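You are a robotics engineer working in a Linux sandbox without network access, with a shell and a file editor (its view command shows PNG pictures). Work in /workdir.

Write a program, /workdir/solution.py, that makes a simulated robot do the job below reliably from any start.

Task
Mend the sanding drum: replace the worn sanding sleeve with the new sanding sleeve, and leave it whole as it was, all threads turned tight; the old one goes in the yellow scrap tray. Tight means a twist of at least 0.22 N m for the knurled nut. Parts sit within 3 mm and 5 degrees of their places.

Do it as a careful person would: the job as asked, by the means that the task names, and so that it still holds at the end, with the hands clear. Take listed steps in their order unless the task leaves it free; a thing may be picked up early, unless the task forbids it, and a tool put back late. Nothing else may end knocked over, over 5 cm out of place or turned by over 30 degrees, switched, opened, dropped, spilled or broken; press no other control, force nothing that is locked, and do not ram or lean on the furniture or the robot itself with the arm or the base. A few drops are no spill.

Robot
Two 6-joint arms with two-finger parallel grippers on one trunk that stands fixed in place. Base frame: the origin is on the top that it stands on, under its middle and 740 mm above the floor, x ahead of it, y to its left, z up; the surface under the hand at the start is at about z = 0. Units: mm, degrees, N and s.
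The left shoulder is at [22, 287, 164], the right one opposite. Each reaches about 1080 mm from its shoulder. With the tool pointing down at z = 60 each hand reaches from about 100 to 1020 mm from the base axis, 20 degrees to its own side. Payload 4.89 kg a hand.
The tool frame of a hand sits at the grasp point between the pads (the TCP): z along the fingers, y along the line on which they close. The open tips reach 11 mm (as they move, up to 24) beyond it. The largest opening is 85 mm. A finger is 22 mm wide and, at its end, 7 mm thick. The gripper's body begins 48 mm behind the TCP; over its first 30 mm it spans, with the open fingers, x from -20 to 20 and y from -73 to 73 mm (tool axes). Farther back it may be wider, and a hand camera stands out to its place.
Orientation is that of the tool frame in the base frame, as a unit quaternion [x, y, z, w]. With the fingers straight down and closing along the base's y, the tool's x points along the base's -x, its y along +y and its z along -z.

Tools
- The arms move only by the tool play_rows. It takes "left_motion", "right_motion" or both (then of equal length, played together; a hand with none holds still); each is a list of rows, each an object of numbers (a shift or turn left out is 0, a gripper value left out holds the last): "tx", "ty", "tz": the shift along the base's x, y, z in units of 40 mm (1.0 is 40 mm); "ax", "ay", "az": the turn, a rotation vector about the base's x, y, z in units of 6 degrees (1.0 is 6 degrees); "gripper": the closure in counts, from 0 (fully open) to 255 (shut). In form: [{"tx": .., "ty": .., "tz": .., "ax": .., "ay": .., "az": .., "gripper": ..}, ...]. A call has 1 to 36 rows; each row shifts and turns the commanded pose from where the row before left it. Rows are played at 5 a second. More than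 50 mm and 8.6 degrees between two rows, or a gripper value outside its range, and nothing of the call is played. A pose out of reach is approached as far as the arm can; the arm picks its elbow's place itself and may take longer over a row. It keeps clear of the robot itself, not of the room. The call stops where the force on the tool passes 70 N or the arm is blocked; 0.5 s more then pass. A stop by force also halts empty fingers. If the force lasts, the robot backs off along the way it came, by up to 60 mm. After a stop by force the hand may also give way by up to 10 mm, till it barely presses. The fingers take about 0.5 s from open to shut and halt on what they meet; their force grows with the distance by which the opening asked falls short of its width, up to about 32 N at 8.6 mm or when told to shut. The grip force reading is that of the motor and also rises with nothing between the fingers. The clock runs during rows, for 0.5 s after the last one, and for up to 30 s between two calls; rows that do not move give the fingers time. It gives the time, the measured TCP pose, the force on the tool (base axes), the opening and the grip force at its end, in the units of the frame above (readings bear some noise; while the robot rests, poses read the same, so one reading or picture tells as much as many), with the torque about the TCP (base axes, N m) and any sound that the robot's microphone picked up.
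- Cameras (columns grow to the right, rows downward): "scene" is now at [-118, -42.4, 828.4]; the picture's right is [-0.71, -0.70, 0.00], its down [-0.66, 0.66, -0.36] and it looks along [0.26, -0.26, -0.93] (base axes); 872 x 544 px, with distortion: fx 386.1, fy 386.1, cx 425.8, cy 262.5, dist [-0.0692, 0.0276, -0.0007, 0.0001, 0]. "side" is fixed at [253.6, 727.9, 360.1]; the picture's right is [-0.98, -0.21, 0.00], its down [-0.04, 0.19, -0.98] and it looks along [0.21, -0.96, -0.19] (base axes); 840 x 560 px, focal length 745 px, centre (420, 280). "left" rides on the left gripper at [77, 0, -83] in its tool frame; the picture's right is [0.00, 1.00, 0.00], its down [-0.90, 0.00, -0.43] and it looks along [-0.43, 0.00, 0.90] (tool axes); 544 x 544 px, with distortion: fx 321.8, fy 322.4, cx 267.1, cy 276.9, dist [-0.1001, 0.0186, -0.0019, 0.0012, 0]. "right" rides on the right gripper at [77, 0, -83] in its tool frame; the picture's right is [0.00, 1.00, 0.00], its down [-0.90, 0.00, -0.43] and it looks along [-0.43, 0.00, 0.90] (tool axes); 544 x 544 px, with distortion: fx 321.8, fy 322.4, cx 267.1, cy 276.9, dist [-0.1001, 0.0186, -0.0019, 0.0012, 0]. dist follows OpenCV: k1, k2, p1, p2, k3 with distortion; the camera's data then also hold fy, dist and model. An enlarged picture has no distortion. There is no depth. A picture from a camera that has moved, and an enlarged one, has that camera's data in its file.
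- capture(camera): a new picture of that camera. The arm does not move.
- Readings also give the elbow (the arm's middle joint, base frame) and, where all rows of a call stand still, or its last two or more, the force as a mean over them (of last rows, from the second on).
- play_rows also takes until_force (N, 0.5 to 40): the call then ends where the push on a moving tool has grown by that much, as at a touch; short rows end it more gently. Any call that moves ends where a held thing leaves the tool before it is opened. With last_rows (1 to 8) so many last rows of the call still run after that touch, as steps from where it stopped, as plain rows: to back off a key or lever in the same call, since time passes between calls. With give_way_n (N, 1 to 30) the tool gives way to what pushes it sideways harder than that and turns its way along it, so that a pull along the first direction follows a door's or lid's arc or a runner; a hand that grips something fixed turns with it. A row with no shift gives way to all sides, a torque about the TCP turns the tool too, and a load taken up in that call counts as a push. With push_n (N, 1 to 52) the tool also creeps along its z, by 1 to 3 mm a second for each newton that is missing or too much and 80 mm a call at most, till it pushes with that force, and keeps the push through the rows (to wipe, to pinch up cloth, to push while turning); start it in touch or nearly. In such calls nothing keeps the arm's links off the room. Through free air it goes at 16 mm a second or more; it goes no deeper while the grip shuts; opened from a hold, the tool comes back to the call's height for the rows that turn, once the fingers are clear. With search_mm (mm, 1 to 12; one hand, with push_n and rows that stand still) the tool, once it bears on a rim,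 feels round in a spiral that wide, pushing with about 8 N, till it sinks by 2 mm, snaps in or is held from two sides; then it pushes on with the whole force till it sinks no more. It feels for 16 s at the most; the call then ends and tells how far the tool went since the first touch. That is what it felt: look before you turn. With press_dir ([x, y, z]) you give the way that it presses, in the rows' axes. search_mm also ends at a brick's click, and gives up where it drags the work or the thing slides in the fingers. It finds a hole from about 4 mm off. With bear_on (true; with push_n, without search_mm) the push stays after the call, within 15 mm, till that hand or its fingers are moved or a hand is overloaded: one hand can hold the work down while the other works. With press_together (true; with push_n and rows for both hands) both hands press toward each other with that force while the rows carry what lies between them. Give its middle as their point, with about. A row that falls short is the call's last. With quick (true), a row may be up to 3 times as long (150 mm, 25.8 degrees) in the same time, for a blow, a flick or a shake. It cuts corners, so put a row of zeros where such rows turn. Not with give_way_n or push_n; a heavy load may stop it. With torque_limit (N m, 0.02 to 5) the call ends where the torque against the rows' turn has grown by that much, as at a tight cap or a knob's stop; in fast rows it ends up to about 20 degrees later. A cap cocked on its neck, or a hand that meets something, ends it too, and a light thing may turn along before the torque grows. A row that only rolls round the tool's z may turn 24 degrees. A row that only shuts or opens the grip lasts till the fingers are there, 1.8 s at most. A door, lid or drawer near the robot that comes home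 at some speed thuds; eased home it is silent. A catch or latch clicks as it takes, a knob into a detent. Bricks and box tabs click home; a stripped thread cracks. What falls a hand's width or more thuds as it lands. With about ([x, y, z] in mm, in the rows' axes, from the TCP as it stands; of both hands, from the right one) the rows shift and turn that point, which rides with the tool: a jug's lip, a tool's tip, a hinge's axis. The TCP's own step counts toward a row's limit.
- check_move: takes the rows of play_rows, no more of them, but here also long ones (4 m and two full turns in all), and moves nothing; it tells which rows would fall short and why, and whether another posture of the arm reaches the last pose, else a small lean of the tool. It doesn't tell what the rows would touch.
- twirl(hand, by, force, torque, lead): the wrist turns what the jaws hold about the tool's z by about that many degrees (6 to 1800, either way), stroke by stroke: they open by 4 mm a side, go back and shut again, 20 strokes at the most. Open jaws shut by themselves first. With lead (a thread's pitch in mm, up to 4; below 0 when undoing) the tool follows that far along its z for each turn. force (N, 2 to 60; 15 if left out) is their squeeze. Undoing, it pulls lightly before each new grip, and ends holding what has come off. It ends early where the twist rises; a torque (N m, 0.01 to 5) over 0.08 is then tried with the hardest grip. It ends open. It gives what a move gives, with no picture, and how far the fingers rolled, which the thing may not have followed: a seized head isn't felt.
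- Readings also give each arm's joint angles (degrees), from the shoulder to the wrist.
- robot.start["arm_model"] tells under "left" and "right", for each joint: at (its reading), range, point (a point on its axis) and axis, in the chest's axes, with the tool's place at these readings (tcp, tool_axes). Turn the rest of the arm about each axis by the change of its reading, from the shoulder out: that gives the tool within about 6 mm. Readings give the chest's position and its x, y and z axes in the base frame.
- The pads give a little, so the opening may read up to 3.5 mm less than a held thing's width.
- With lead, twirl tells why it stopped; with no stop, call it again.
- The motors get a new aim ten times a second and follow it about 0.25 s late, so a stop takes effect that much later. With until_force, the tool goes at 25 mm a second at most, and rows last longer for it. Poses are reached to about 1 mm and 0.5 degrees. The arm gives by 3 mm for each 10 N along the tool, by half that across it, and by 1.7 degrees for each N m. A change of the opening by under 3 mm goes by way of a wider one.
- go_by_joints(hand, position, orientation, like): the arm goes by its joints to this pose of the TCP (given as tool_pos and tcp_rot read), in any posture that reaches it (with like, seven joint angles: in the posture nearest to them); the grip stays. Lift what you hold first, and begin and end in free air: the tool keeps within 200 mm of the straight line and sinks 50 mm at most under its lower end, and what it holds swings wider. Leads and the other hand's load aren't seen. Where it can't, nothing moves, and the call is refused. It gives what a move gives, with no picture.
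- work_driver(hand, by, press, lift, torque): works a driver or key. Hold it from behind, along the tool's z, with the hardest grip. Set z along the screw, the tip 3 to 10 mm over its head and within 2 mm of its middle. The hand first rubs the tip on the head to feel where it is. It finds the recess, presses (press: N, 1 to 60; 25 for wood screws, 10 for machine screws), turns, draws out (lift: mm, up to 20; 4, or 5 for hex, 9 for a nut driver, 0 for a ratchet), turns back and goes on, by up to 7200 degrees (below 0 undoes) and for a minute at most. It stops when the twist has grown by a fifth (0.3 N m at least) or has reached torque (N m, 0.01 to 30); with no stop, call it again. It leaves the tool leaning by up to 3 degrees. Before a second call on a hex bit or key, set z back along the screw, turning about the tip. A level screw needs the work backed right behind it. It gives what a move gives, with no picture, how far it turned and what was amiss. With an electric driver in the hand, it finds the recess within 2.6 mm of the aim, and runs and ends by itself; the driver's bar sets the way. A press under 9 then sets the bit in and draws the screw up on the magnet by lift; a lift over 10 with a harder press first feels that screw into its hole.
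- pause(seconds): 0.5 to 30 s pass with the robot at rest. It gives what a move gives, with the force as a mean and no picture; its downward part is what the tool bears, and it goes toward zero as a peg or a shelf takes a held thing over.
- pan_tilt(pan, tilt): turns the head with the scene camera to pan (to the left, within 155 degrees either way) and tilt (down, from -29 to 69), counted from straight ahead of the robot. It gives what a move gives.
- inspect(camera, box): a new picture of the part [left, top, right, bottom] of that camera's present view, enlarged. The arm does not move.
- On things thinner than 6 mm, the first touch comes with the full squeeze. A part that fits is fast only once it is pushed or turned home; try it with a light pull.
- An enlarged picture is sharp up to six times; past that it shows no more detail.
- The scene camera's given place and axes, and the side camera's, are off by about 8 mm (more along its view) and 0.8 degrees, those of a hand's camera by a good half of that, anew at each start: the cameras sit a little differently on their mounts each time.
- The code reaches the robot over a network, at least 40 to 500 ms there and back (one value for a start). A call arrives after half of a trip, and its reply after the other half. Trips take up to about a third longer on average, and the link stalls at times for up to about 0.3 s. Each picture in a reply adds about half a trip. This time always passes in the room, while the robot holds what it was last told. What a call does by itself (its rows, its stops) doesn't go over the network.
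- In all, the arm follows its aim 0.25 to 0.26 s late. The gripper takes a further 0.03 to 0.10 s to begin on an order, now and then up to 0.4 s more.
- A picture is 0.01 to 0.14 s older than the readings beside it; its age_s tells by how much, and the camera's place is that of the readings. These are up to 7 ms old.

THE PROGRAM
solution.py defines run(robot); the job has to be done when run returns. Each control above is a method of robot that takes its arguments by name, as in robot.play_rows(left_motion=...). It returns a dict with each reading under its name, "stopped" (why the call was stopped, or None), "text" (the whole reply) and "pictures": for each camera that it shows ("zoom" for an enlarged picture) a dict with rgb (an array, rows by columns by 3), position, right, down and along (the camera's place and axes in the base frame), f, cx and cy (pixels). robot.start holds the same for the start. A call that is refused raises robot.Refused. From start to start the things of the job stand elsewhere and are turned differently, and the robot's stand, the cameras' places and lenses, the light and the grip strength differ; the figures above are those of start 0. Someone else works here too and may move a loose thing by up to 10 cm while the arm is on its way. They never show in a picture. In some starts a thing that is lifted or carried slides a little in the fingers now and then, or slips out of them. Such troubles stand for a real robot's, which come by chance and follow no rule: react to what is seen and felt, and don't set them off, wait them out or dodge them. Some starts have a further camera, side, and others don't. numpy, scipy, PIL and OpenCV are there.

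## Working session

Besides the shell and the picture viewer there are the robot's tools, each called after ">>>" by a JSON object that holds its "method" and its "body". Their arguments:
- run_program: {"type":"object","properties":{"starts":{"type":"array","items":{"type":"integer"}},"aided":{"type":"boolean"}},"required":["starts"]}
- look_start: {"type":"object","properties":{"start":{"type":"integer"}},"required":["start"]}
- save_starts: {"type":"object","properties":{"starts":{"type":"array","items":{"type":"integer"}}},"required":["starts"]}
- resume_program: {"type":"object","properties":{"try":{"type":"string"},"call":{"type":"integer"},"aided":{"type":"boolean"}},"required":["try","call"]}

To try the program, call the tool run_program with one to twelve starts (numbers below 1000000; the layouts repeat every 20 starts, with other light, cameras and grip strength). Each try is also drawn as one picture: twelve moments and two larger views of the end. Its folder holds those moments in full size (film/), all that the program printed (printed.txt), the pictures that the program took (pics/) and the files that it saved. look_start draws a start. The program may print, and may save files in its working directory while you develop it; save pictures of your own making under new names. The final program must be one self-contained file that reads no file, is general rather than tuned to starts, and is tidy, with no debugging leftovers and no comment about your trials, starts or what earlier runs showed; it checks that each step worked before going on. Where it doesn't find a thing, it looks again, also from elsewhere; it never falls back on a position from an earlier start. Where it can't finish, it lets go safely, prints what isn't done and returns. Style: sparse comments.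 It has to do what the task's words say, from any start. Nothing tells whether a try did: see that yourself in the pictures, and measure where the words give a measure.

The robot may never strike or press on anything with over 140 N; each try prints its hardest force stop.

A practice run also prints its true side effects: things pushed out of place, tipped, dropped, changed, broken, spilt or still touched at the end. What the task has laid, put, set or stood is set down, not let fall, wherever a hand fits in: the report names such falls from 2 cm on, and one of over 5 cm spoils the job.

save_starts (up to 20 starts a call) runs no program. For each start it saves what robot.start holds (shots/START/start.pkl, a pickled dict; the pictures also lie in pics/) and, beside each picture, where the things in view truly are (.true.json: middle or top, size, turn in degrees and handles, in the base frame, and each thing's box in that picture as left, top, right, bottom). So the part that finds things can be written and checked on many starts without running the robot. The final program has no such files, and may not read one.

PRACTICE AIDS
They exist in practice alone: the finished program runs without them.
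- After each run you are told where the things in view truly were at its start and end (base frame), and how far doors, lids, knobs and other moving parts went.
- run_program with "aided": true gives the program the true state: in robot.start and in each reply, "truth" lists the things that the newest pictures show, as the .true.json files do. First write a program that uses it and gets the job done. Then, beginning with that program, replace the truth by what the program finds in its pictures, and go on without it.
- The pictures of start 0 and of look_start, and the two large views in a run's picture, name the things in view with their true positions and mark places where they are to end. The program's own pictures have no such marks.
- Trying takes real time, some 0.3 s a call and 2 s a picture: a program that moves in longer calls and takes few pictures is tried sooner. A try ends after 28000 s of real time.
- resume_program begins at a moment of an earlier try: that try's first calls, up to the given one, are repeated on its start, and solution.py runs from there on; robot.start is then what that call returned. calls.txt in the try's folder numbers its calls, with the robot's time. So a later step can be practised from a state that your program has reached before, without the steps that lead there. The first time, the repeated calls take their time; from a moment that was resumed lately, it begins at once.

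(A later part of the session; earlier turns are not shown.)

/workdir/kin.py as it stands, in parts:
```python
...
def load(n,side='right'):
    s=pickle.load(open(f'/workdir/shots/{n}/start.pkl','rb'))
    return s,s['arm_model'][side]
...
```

View /workdir/v/b.png

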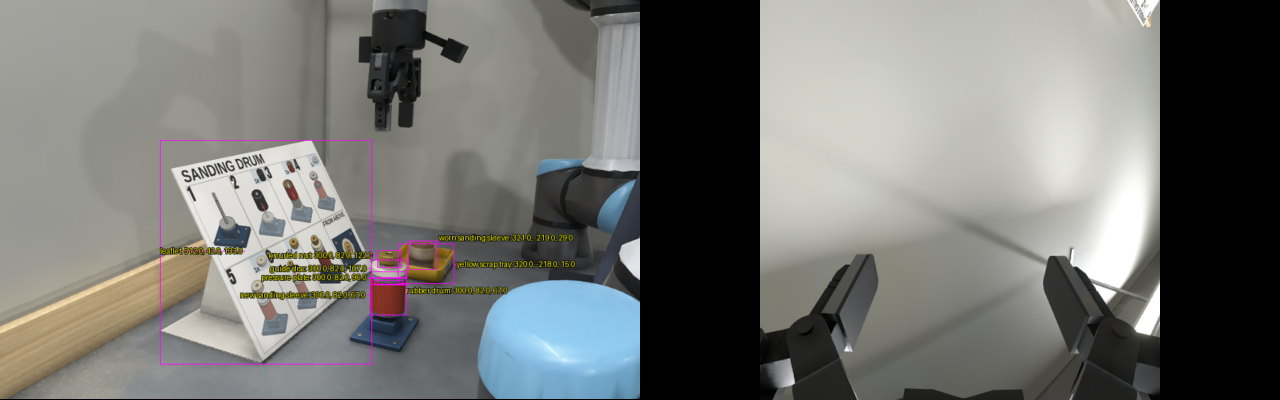

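```bash
cd /workdir && cat > count_troubles.py <<'EOF'
"""From the camera places of a try's pictures: rescues (look from 80 mm over a seat) and searches (lookouts)."""
import json,glob,sys,numpy as np
for d in sorted(sum((glob.glob(a) for a in sys.argv[1:]),[])):
    P=[]
    for f in sorted(glob.glob(d+'/pics/*_left.json'))[1:]:
        j=json.load(open(f)); j=j.get('camera',j); P.append((int(f[-13:-10]),np.array(j['position'])))
    k=next(i for i,(n,p) in enumerate(P) if abs(p[2]-222.5)<3 and i>6)
    ax=P[k][1][:2]
    resc=[(n,int(p[2])) for n,p in P[k:] if np.linalg.norm(p[:2]-ax)<4 and (abs(p[2]-294)<2.5 or abs(p[2]-264)<2.5 or abs(p[2]-254)<1.6 or abs(p[2]-276.3)<1.2)]
    high=[n for n,p in P[k:] if p[2]>400]
    print(d[5:],len(P),'pics; high views',len(high),'; rescue-like',resc[:8])
EOF
python3 count_troubles.py 'runs/04[23]_*'
```

```text
042_start2012 43 pics; high views 2 ; rescue-like [(74, 255), (150, 275), (212, 255)]
042_start2033 271 pics; high views 80 ; rescue-like [(72, 294), (219, 293), (371, 293), (506, 294)]
042_start2054 45 pics; high views 3 ; rescue-like [(209, 255), (220, 255)]
042_start2075 44 pics; high views 2 ; rescue-like [(152, 276), (222, 254)]
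042_start2096 70 pics; high views 4 ; rescue-like [(140, 253), (305, 255), (317, 253)]
042_start2117 44 pics; high views 2 ; rescue-like [(74, 255), (203, 255), (214, 255)]
042_start2138 44 pics; high views 2 ; rescue-like [(196, 255), (209, 254)]
042_start2159 46 pics; high views 3 ; rescue-like [(219, 255)]
042_start2160 48 pics; high views 2 ; rescue-like [(70, 293), (88, 255), (210, 254), (223, 255)]
042_start2181 48 pics; high views 2 ; rescue-like [(106, 263), (216, 255), (227, 254)]
042_start2202 43 pics; high views 2 ; rescue-like [(74, 255), (195, 255), (207, 254)]
042_start2223 43 pics; high views 2 ; rescue-like [(79, 254), (210, 254)]
043_start3004 44 pics; high views 2 ; rescue-like [(210, 255), (291, 275)]
043_start3025 43 pics; high views 2 ; rescue-like [(214, 254), (253, 275)]
043_start3046 43 pics; high views 2 ; rescue-like [(76, 254)]
043_start3067 44 pics; high views 2 ; rescue-like [(211, 255), (224, 254)]
043_start3088 43 pics; high views 2 ; rescue-like [(194, 255), (205, 254)]
043_start3109 44 pics; high views 2 ; rescue-like [(212, 255), (223, 254)]
043_start3130 51 pics; high views 3 ; rescue-like [(76, 255), (151, 275), (245, 254)]
043_start3151 46 pics; high views 3 ; rescue-like [(76, 254), (216, 254), (229, 255)]
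043_start3172 43 pics; high views 2 ; rescue-like [(78, 255), (217, 254)]
043_start3193 43 pics; high views 2 ; rescue-like [(78, 254), (218, 254)]
043_start3214 56 pics; high views 4 ; rescue-like [(72, 293), (197, 275)]
043_start3235 43 pics; high views 2 ; rescue-like [(77, 255), (197, 255), (208, 254)]
```

>>> {"method": "run_program", "body": {"starts": [4016,4037,4058,4079,4100,4121,4142,4163,4184,4205,4226,4247]}}

```text
start 4016: the program ran to its end; ended at 555 s after 237 calls; force stops 0; side effects: none; picture: runs/044_start4016/film.png
truly, at the start (base frame, mm): new sanding sleeve middle [443.0, 115.0, 25.0], turned 158.0 degrees; pressure plate middle [350.0, 82.0, 97.0], turned -90.0 degrees; guide disc middle [350.0, 82.0, 107.0], turned -90.0 degrees; knurled nut middle [350.0, 82.0, 122.0], turned -90.0 degrees; worn sanding sleeve middle [350.0, 82.0, 67.0], turned -90.0 degrees; drum scrap top [370.0, -218.0, 4.0], turned -90.0 degrees; yellow scrap tray middle [370.0, -218.0, 15.0], turned -90.0 degrees; leaflet middle [608.0, 108.0, 133.0], turned -91.0 degrees
truly, at the end (base frame, mm): new sanding sleeve middle [350.0, 82.0, 67.0], turned 171.0 degrees; pressure plate middle [350.0, 82.0, 96.0], turned -105.0 degrees; guide disc middle [350.0, 82.0, 107.0], turned -90.0 degrees; knurled nut middle [350.0, 82.0, 122.0], turned -103.0 degrees; worn sanding sleeve middle [370.0, -221.0, 29.0], turned -90.0 degrees; drum scrap top [370.0, -218.0, 4.0], turned -90.0 degrees; leaflet middle [608.0, 108.0, 133.0], turned -91.0 degrees; yellow scrap tray middle [370.0, -218.0, 15.0], turned -90.0 degrees
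The new sleeve is on the drum, the nut is tight and the worn sleeve is in the tray.

start 4037: the program ran to its end; ended at 496 s after 239 calls; force stops 0; side effects: none; picture: runs/044_start4037/film.png
truly, at the start (base frame, mm): new sanding sleeve middle [429.0, 120.0, 25.0], turned -93.0 degrees; pressure plate middle [350.0, 82.0, 97.0], turned -90.0 degrees; guide disc middle [350.0, 82.0, 107.0], turned -90.0 degrees; knurled nut middle [350.0, 82.0, 122.0], turned -90.0 degrees; worn sanding sleeve middle [350.0, 82.0, 67.0], turned -90.0 degrees; drum scrap top [285.0, -152.0, 4.0], turned 2.0 degrees; leaflet middle [598.0, 137.0, 133.0], turned -89.0 degrees
truly, at the end (base frame, mm): new sanding sleeve middle [350.0, 82.0, 67.0], turned -80.0 degrees; pressure plate middle [350.0, 82.0, 96.0], turned -105.0 degrees; guide disc middle [350.0, 82.0, 107.0], turned -90.0 degrees; knurled nut middle [350.0, 82.0, 122.0], turned -101.0 degrees; worn sanding sleeve middle [279.0, -154.0, 29.0], turned -30.0 degrees; drum scrap top [285.0, -152.0, 4.0], turned 2.0 degrees; leaflet middle [598.0, 137.0, 133.0], turned -89.0 degrees; yellow scrap tray middle [285.0, -152.0, 15.0], turned 2.0 degrees
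The new sleeve is on the drum, the nut is tight and the worn sleeve is in the tray.

start 4058: the program ran to its end; ended at 468 s after 229 calls; force stops 0; side effects: none; picture: runs/044_start4058/film.png
truly, at the start (base frame, mm): new sanding sleeve middle [168.0, 21.0, 25.0], turned -179.0 degrees; pressure plate middle [300.0, 82.0, 97.0], turned -90.0 degrees; guide disc middle [300.0, 82.0, 107.0], turned -90.0 degrees; knurled nut middle [300.0, 82.0, 122.0], turned -90.0 degrees; worn sanding sleeve middle [300.0, 82.0, 67.0], turned -90.0 degrees; drum scrap top [320.0, -218.0, 4.0], turned -90.0 degrees; leaflet middle [519.0, 160.0, 133.0], turned -89.0 degrees
truly, at the end (base frame, mm): new sanding sleeve middle [300.0, 82.0, 67.0], turned -135.0 degrees; pressure plate middle [300.0, 82.0, 96.0], turned -90.0 degrees; guide disc middle [300.0, 82.0, 107.0], turned -90.0 degrees; knurled nut middle [300.0, 82.0, 122.0], turned -104.0 degrees; worn sanding sleeve middle [320.0, -221.0, 29.0], turned -90.0 degrees; drum scrap top [320.0, -218.0, 4.0], turned -90.0 degrees; leaflet middle [519.0, 160.0, 133.0], turned -89.0 degrees; yellow scrap tray middle [320.0, -218.0, 15.0], turned -90.0 degrees
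The new sleeve is on the drum, the nut is tight and the worn sleeve is in the tray.

start 4079: the program ran to its end; ended at 682 s after 291 calls; force stops 0; side effects: none; picture: runs/044_start4079/film.png
truly, at the start (base frame, mm): new sanding sleeve middle [443.0, -18.0, 25.0], turned -105.0 degrees; pressure plate middle [350.0, 32.0, 97.0], turned -90.0 degrees; guide disc middle [350.0, 32.0, 107.0], turned -90.0 degrees; knurled nut middle [350.0, 32.0, 122.0], turned -90.0 degrees; worn sanding sleeve middle [350.0, 32.0, 67.0], turned -90.0 degrees; drum scrap top [328.0, -193.0, 4.0], turned -112.0 degrees; leaflet middle [605.0, 13.0, 133.0], turned -93.0 degrees; yellow scrap tray middle [328.0, -193.0, 15.0], turned -112.0 degrees
truly, at the end (base frame, mm): new sanding sleeve middle [350.0, 32.0, 67.0], turned -118.0 degrees; pressure plate middle [350.0, 32.0, 96.0], turned 89.0 degrees; guide disc middle [350.0, 32.0, 107.0], turned -90.0 degrees; knurled nut middle [350.0, 32.0, 122.0], turned -103.0 degrees; worn sanding sleeve middle [329.0, -194.0, 29.0], turned -90.0 degrees; drum scrap top [328.0, -193.0, 4.0], turned -112.0 degrees; leaflet middle [605.0, 13.0, 133.0], turned -93.0 degrees; yellow scrap tray middle [328.0, -193.0, 15.0], turned -112.0 degrees
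The new sleeve is on the drum, the nut is tight and the worn sleeve is in the tray.

start 4100: the program ran to its end; ended at 466 s after 240 calls; force stops 0; side effects: none; picture: runs/044_start4100/film.png
truly, at the start (base frame, mm): new sanding sleeve middle [213.0, -61.0, 25.0], turned 165.0 degrees; pressure plate middle [250.0, 32.0, 97.0], turned -90.0 degrees; guide disc middle [250.0, 32.0, 107.0], turned -90.0 degrees; knurled nut middle [250.0, 32.0, 122.0], turned -90.0 degrees; worn sanding sleeve middle [250.0, 32.0, 67.0], turned -90.0 degrees; drum scrap top [270.0, -268.0, 4.0], turned -90.0 degrees; leaflet middle [441.0, -12.0, 133.0], turned -91.0 degrees
truly, at the end (base frame, mm): new sanding sleeve middle [250.0, 32.0, 67.0], turned 91.0 degrees; pressure plate middle [250.0, 32.0, 96.0], turned -90.0 degrees; guide disc middle [250.0, 32.0, 107.0], turned -120.0 degrees; knurled nut middle [250.0, 32.0, 122.0], turned -88.0 degrees; worn sanding sleeve middle [268.0, -270.0, 29.0], turned -89.0 degrees; drum scrap top [270.0, -268.0, 4.0], turned -90.0 degrees; leaflet middle [441.0, -12.0, 133.0], turned -91.0 degrees; yellow scrap tray middle [270.0, -268.0, 15.0], turned -90.0 degrees
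The new sleeve is on the drum, the nut is tight and the worn sleeve is in the tray.

start 4121: the program ran to its end; ended at 491 s after 248 calls; force stops 0; side effects: none; picture: runs/044_start4121/film.png
truly, at the start (base frame, mm): new sanding sleeve middle [351.0, -24.0, 25.0], turned 33.0 degrees; pressure plate middle [350.0, 82.0, 97.0], turned -90.0 degrees; guide disc middle [350.0, 82.0, 107.0], turned -90.0 degrees; knurled nut middle [350.0, 82.0, 122.0], turned -90.0 degrees; worn sanding sleeve middle [350.0, 82.0, 67.0], turned -90.0 degrees; drum scrap top [370.0, -218.0, 4.0], turned -90.0 degrees; leaflet middle [570.0, 149.0, 133.0], turned -85.0 degrees; yellow scrap tray middle [370.0, -218.0, 15.0], turned -90.0 degrees
truly, at the end (base frame, mm): new sanding sleeve middle [350.0, 82.0, 67.0], turned 79.0 degrees; pressure plate middle [350.0, 82.0, 96.0], turned -89.0 degrees; guide disc middle [350.0, 82.0, 107.0], turned -90.0 degrees; knurled nut middle [350.0, 82.0, 122.0], turned -108.0 degrees; worn sanding sleeve middle [369.0, -222.0, 29.0], turned -90.0 degrees; leaflet middle [570.0, 149.0, 133.0], turned -85.0 degrees; yellow scrap tray middle [370.0, -218.0, 15.0], turned -90.0 degrees
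The new sleeve is on the drum, the nut is tight and the worn sleeve is in the tray.

start 4142: the program ran to its end; ended at 489 s after 234 calls; force stops 0; side effects: none; picture: runs/044_start4142/film.png
truly, at the start (base frame, mm): new sanding sleeve middle [390.0, -116.0, 25.0], turned -114.0 degrees; pressure plate middle [350.0, 32.0, 97.0], turned -90.0 degrees; guide disc middle [350.0, 32.0, 107.0], turned -90.0 degrees; knurled nut middle [350.0, 32.0, 122.0], turned -90.0 degrees; worn sanding sleeve middle [350.0, 32.0, 67.0], turned -90.0 degrees; drum scrap top [370.0, -268.0, 4.0], turned -90.0 degrees; leaflet middle [577.0, -2.0, 133.0], turned -88.0 degrees; yellow scrap tray middle [370.0, -268.0, 15.0], turned -90.0 degrees
truly, at the end (base frame, mm): new sanding sleeve middle [350.0, 32.0, 67.0], turned -117.0 degrees; pressure plate middle [350.0, 32.0, 96.0], turned -91.0 degrees; guide disc middle [350.0, 32.0, 107.0], turned -90.0 degrees; knurled nut middle [350.0, 32.0, 122.0], turned -104.0 degrees; worn sanding sleeve middle [370.0, -267.0, 29.0], turned -90.0 degrees; drum scrap top [370.0, -268.0, 4.0], turned -90.0 degrees; leaflet middle [577.0, -2.0, 133.0], turned -88.0 degrees; yellow scrap tray middle [370.0, -268.0, 15.0], turned -90.0 degrees
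The new sleeve is on the drum, the nut is tight and the worn sleeve is in the tray.

start 4163: the program ran to its end; ended at 559 s after 240 calls; force stops 0; side effects: none; picture: runs/044_start4163/film.png
truly, at the start (base frame, mm): new sanding sleeve middle [418.0, -66.0, 25.0], turned 157.0 degrees; pressure plate middle [350.0, 32.0, 97.0], turned -90.0 degrees; guide disc middle [350.0, 32.0, 107.0], turned -90.0 degrees; knurled nut middle [350.0, 32.0, 122.0], turned -90.0 degrees; worn sanding sleeve middle [350.0, 32.0, 67.0], turned -90.0 degrees; drum scrap top [332.0, -208.0, 4.0], turned 122.0 degrees; leaflet middle [591.0, 79.0, 133.0], turned -92.0 degrees; yellow scrap tray middle [332.0, -208.0, 15.0], turned 122.0 degrees
truly, at the end (base frame, mm): new sanding sleeve middle [350.0, 32.0, 67.0], turned 153.0 degrees; pressure plate middle [350.0, 32.0, 96.0], turned -90.0 degrees; guide disc middle [350.0, 32.0, 107.0], turned -90.0 degrees; knurled nut middle [350.0, 32.0, 122.0], turned -105.0 degrees; worn sanding sleeve middle [333.0, -209.0, 29.0], turned -60.0 degrees; drum scrap top [332.0, -208.0, 4.0], turned 122.0 degrees; leaflet middle [591.0, 79.0, 133.0], turned -92.0 degrees; yellow scrap tray middle [332.0, -208.0, 15.0], turned 122.0 degrees
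The new sleeve is on the drum, the nut is tight and the worn sleeve is in the tray.

start 4184: the program ran to its end; ended at 527 s after 240 calls; force stops 0; side effects: none; picture: runs/044_start4184/film.png
truly, at the start (base frame, mm): new sanding sleeve middle [241.0, -184.0, 25.0], turned 172.0 degrees; pressure plate middle [350.0, -18.0, 97.0], turned -90.0 degrees; guide disc middle [350.0, -18.0, 107.0], turned -90.0 degrees; knurled nut middle [350.0, -18.0, 122.0], turned -90.0 degrees; worn sanding sleeve middle [350.0, -18.0, 67.0], turned -90.0 degrees; drum scrap top [370.0, -318.0, 4.0], turned -90.0 degrees; leaflet middle [578.0, 50.0, 133.0], turned -88.0 degrees; yellow scrap tray middle [370.0, -318.0, 15.0], turned -90.0 degrees
truly, at the end (base frame, mm): new sanding sleeve middle [350.0, -18.0, 67.0], turned 171.0 degrees; pressure plate middle [350.0, -18.0, 96.0], turned -90.0 degrees; guide disc middle [350.0, -18.0, 107.0], turned -90.0 degrees; knurled nut middle [350.0, -18.0, 122.0], turned -120.0 degrees; worn sanding sleeve middle [371.0, -320.0, 29.0], turned -90.0 degrees; drum scrap top [370.0, -318.0, 4.0], turned -90.0 degrees; leaflet middle [578.0, 50.0, 133.0], turned -88.0 degrees; yellow scrap tray middle [370.0, -318.0, 15.0], turned -90.0 degrees
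The new sleeve is on the drum, the nut is tight and the worn sleeve is in the tray.

start 4205: the program ran to its end; ended at 495 s after 256 calls; force stops 0; side effects: none; picture: runs/044_start4205/film.png
truly, at the start (base frame, mm): new sanding sleeve middle [357.0, -66.0, 25.0], turned 127.0 degrees; pressure plate middle [300.0, 82.0, 97.0], turned -90.0 degrees; guide disc middle [300.0, 82.0, 107.0], turned -90.0 degrees; knurled nut middle [300.0, 82.0, 122.0], turned -90.0 degrees; worn sanding sleeve middle [300.0, 82.0, 67.0], turned -90.0 degrees; drum scrap top [320.0, -218.0, 4.0], turned -90.0 degrees; leaflet middle [561.0, 157.0, 133.0], turned -89.0 degrees; yellow scrap tray middle [320.0, -218.0, 15.0], turned -90.0 degrees
truly, at the end (base frame, mm): new sanding sleeve middle [300.0, 82.0, 67.0], turned 127.0 degrees; pressure plate middle [300.0, 82.0, 96.0], turned -83.0 degrees; guide disc middle [300.0, 82.0, 107.0], turned -84.0 degrees; knurled nut middle [300.0, 82.0, 122.0], turned -102.0 degrees; worn sanding sleeve middle [321.0, -219.0, 29.0], turned -85.0 degrees; drum scrap top [320.0, -218.0, 4.0], turned -90.0 degrees; leaflet middle [561.0, 157.0, 133.0], turned -89.0 degrees; yellow scrap tray middle [320.0, -218.0, 15.0], turned -90.0 degrees
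The new sleeve is on the drum, the nut is tight and the worn sleeve is in the tray.

start 4226: the program ran to its end; ended at 496 s after 246 calls; force stops 0; side effects: none; picture: runs/044_start4226/film.png
truly, at the start (base frame, mm): new sanding sleeve middle [306.0, -83.0, 25.0], turned -76.0 degrees; pressure plate middle [300.0, 82.0, 97.0], turned -90.0 degrees; guide disc middle [300.0, 82.0, 107.0], turned -90.0 degrees; knurled nut middle [300.0, 82.0, 122.0], turned -90.0 degrees; worn sanding sleeve middle [300.0, 82.0, 67.0], turned -90.0 degrees; drum scrap top [320.0, -218.0, 4.0], turned -90.0 degrees; leaflet middle [492.0, 117.0, 133.0], turned -90.0 degrees; yellow scrap tray middle [320.0, -218.0, 15.0], turned -90.0 degrees
truly, at the end (base frame, mm): new sanding sleeve middle [300.0, 82.0, 67.0], turned -29.0 degrees; pressure plate middle [300.0, 82.0, 96.0], turned -114.0 degrees; guide disc middle [300.0, 82.0, 107.0], turned -90.0 degrees; knurled nut middle [300.0, 82.0, 122.0], turned -103.0 degrees; worn sanding sleeve middle [320.0, -218.0, 29.0], turned -90.0 degrees; drum scrap top [320.0, -218.0, 4.0], turned -90.0 degrees; leaflet middle [492.0, 117.0, 133.0], turned -90.0 degrees; yellow scrap tray middle [320.0, -218.0, 15.0], turned -90.0 degrees
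The new sleeve is on the drum, the nut is tight and the worn sleeve is in the tray.

start 4247: the program ran to its end; ended at 522 s after 275 calls; force stops 0; side effects: none; picture: runs/044_start4247/film.png
truly, at the start (base frame, mm): new sanding sleeve middle [191.0, -25.0, 25.0], turned -59.0 degrees; pressure plate middle [300.0, 82.0, 97.0], turned -90.0 degrees; guide disc middle [300.0, 82.0, 107.0], turned -90.0 degrees; knurled nut middle [300.0, 82.0, 122.0], turned -90.0 degrees; worn sanding sleeve middle [300.0, 82.0, 67.0], turned -90.0 degrees; drum scrap top [332.0, -117.0, 4.0], turned 111.0 degrees; leaflet middle [551.0, 97.0, 133.0], turned -89.0 degrees; yellow scrap tray middle [332.0, -117.0, 15.0], turned 111.0 degrees
truly, at the end (base frame, mm): new sanding sleeve middle [300.0, 82.0, 67.0], turned -62.0 degrees; pressure plate middle [300.0, 82.0, 96.0], turned -90.0 degrees; guide disc middle [300.0, 82.0, 107.0], turned -91.0 degrees; knurled nut middle [300.0, 82.0, 122.0], turned -102.0 degrees; worn sanding sleeve middle [332.0, -119.0, 29.0], turned -90.0 degrees; drum scrap top [332.0, -117.0, 4.0], turned 111.0 degrees; leaflet middle [551.0, 97.0, 133.0], turned -89.0 degrees; yellow scrap tray middle [332.0, -117.0, 15.0], turned 111.0 degrees
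The new sleeve is on the drum, the nut is tight and the worn sleeve is in the tray.
```

```bash
cd /workdir && python3 - <<'EOF'
import json,glob,numpy as np
for d in ['044_start4079','044_start4247','044_start4205','043_start3130','042_start2160','042_start2181']:
    out=[]
    for f in sorted(glob.glob(f'runs/{d}/pics/*_left.json'))[9:]:
        j=json.load(open(f)); j=j.get('camera',j)
        out.append(f"{f[-13:-10]}:{','.join(map(str,np.round(j['position']).astype(int)))}")
    print(d,len(out)+9,' '.join(out),'\n')
EOF
for d in runs/04[234]_*; do echo -n "${d##*start}:$(ls $d/pics | grep -c '_left.png') "; done
```

```text
044_start4079 58 027:273,32,274 032:272,32,223 076:143,69,160 079:273,32,255 084:273,32,206 096:153,-51,155 098:273,32,244 102:273,32,197 112:273,32,263 115:341,159,254 117:419,82,254 119:445,232,254 122:343,159,412 124:342,79,413 127:382,53,254 129:460,-24,255 131:486,126,254 145:352,150,255 147:430,73,255 150:457,222,254 154:353,149,151 157:353,149,151 159:272,32,234 164:272,31,172 167:272,31,230 171:243,-198,412 179:252,-195,196 181:250,-194,413 185:358,-22,193 188:369,-38,193 191:369,-38,131 195:273,32,276 202:273,33,234 206:354,150,151 210:354,150,105 213:272,32,248 222:272,31,244 225:154,-51,155 230:153,-50,105 234:272,32,249 242:272,33,256 245:142,69,162 250:142,70,110 253:273,32,254 259:273,33,283 263:273,32,233 287:272,33,272 289:272,33,273 335:273,32,273 

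044_start4247 46 027:224,82,272 034:222,83,222 074:302,189,161 077:225,82,255 084:223,82,206 095:94,109,154 098:224,82,244 102:223,83,197 113:213,230,151 116:221,82,233 121:222,82,172 128:223,81,229 132:255,-122,412 141:253,-119,196 143:256,-120,414 146:129,-69,191 149:152,-32,412 152:141,-110,191 157:143,-110,130 161:223,82,273 174:223,80,226 177:213,233,151 182:213,231,104 185:224,83,248 193:223,83,244 196:94,108,154 202:94,109,105 206:224,83,249 215:224,82,256 218:302,191,159 222:303,190,110 225:223,84,256 236:224,82,282 241:223,82,233 263:224,83,271 265:223,83,272 313:223,83,274 

044_start4205 50 027:224,83,273 033:223,82,223 073:135,-49,161 076:224,83,256 080:223,84,207 092:295,210,155 094:224,81,244 099:223,82,197 111:193,-32,151 113:223,82,234 118:222,83,173 123:222,84,230 126:245,-218,412 135:244,-218,195 137:244,-220,414 141:279,-65,193 147:281,-67,131 151:224,82,273 162:223,82,227 165:192,-32,153 170:194,-32,104 173:223,82,249 182:224,82,244 185:295,211,155 189:294,209,105 197:224,83,278 199:280,186,255 201:358,109,255 204:384,259,254 208:293,208,153 212:294,208,105 216:224,82,250 223:223,84,255 226:132,-46,162 232:133,-49,110 235:225,80,254 244:221,84,282 249:222,82,232 273:223,80,273 275:222,81,274 294:223,88,274 

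043_start3130 52 027:223,82,274 033:223,83,222 073:145,44,160 076:222,83,255 082:222,83,206 094:244,230,155 096:223,82,244 100:223,82,197 111:93,108,152 114:223,82,234 117:223,82,173 121:223,82,229 125:240,-225,411 134:244,-220,196 136:244,-219,413 139:208,-56,193 142:212,-48,193 148:213,-49,130 151:222,82,275 164:254,-61,193 170:253,-60,131 173:224,81,274 181:224,83,234 184:94,109,152 188:94,108,105 191:223,83,249 199:223,82,244 202:244,230,155 208:244,230,106 212:223,82,250 218:224,82,256 221:135,-49,162 226:135,-49,110 232:135,-48,161 234:153,-10,413 237:110,120,161 242:110,122,110 245:223,83,254 252:223,82,283 257:222,82,233 281:223,82,272 283:222,82,274 312:223,82,274 

042_start2160 49 026:173,32,274 031:174,32,223 070:172,32,294 072:192,167,254 075:269,96,254 077:296,242,255 082:190,176,161 085:190,176,161 088:173,34,255 095:174,33,205 106:232,-63,156 109:174,33,244 112:174,32,196 124:94,150,152 126:174,34,233 131:174,33,173 134:174,33,230 138:189,-259,412 147:194,-270,196 149:195,-262,415 152:174,-127,192 159:176,-127,131 162:173,33,274 172:174,34,232 176:94,152,154 182:95,150,104 186:174,33,247 192:173,34,244 195:233,-65,155 200:232,-63,105 203:173,32,250 210:174,32,254 214:191,174,159 220:191,175,109 223:173,30,255 232:173,30,282 236:174,31,233 258:174,32,272 260:174,32,272 291:173,33,274 

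042_start2181 49 026:273,83,273 033:272,83,223 073:153,21,160 076:272,84,257 080:273,83,206 092:294,231,156 094:274,83,244 098:273,82,197 106:272,83,264 108:272,83,243 115:272,82,196 127:133,112,152 129:273,83,234 133:273,82,173 136:272,82,230 140:293,-233,412 148:292,-220,197 151:294,-220,413 154:294,20,194 157:296,30,194 163:297,30,131 166:272,84,275 175:272,82,225 177:272,82,234 181:131,108,153 186:133,111,105 190:275,85,247 197:272,83,244 201:292,231,154 205:293,229,106 208:272,82,251 216:273,82,255 219:155,22,162 223:154,21,110 227:273,81,254 234:273,83,284 240:272,82,232 262:271,83,274 264:270,83,274 288:273,88,275 

2012:44 2033:272 2054:46 2075:45 2096:71 2117:45 2138:45 2159:47 2160:49 2181:49 2202:44 2223:44 3004:45 3025:44 3046:44 3067:45 3088:44 3109:45 3130:52 3151:47 3172:44 3193:44 3214:57 3235:44 4016:44 4037:45 4058:44 4079:58 4100:47 4121:44 4142:45 4163:46 4184:44 4205:50 4226:51 4247:46 
```

```bash
cd /workdir && python3 - <<'EOF'
import json,glob,numpy as np
for d in ['044_start4226','044_start4100','044_start4163','042_start2054','042_start2159','043_start3151']:
    out=[]
    for f in sorted(glob.glob(f'runs/{d}/pics/*_left.json'))[11:]:
        j=json.load(open(f)); j=j.get('camera',j)
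        out.append(f"{int(round(j['position'][2]))}")
    print(d,' '.join(out))
from PIL import Image
fs=['102','115','147','157','210','222']
ims=[Image.open(f'runs/044_start4079/pics/{n}_left.png').convert('RGB').crop((122,130,422,430)) for n in fs]
W=Image.new('RGB',(900,600))
for k,i in enumerate(ims): W.paste(i,((k%3)*300,(k//3)*300))
W.save('v/a.png')
EOF
```

```text
044_start4226 274 223 160 257 206 155 244 197 152 234 174 230 412 196 413 192 194 131 276 232 150 104 152 412 153 105 248 244 154 105 249 255 160 110 255 283 232 271 272 275
044_start4100 161 255 206 155 243 197 150 234 172 230 413 196 413 192 193 130 274 233 153 412 152 105 250 245 155 106 250 256 162 110 256 284 232 271 272 273
044_start4163 160 256 207 155 242 197 150 232 173 231 413 196 410 194 192 131 275 224 233 152 104 249 244 155 105 251 255 164 110 256 284 232 271 271 275
042_start2054 161 257 207 154 244 196 152 232 172 229 412 196 414 193 131 275 234 152 105 249 246 155 413 156 106 251 255 158 110 255 282 233 271 271 274
042_start2159 161 256 206 154 243 197 152 235 172 230 412 196 414 192 191 412 190 131 274 232 152 105 249 243 155 106 250 256 162 110 255 283 233 273 274 274
043_start3151 162 255 205 154 246 197 152 234 173 231 412 195 411 193 130 272 226 233 152 415 153 104 249 245 154 105 249 254 159 110 256 282 233 273 274 273
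```

View /workdir/v/a.png

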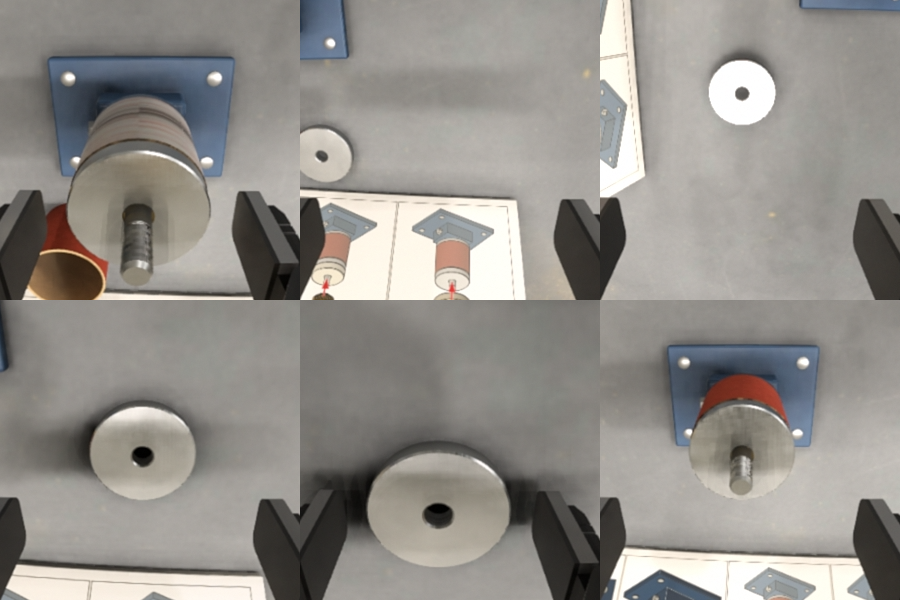

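```bash
cd /workdir && for d in runs/04[234]_*; do cmp -s solution.py $d/solution.py && echo same || echo "DIFFERENT $d"; done | sort | uniq -c; cat runs/04[234]_*/printed.txt | cut -c1-60 | sort | uniq -c; grep -nE "open\(|truth|pickle|# dev" solution.py
```

```text
     36 same
      1 Stopped: the knurled nut is nowhere to be seen. Not done: ta
     35 The new sleeve is on the drum, the nut is tight and the worn
```

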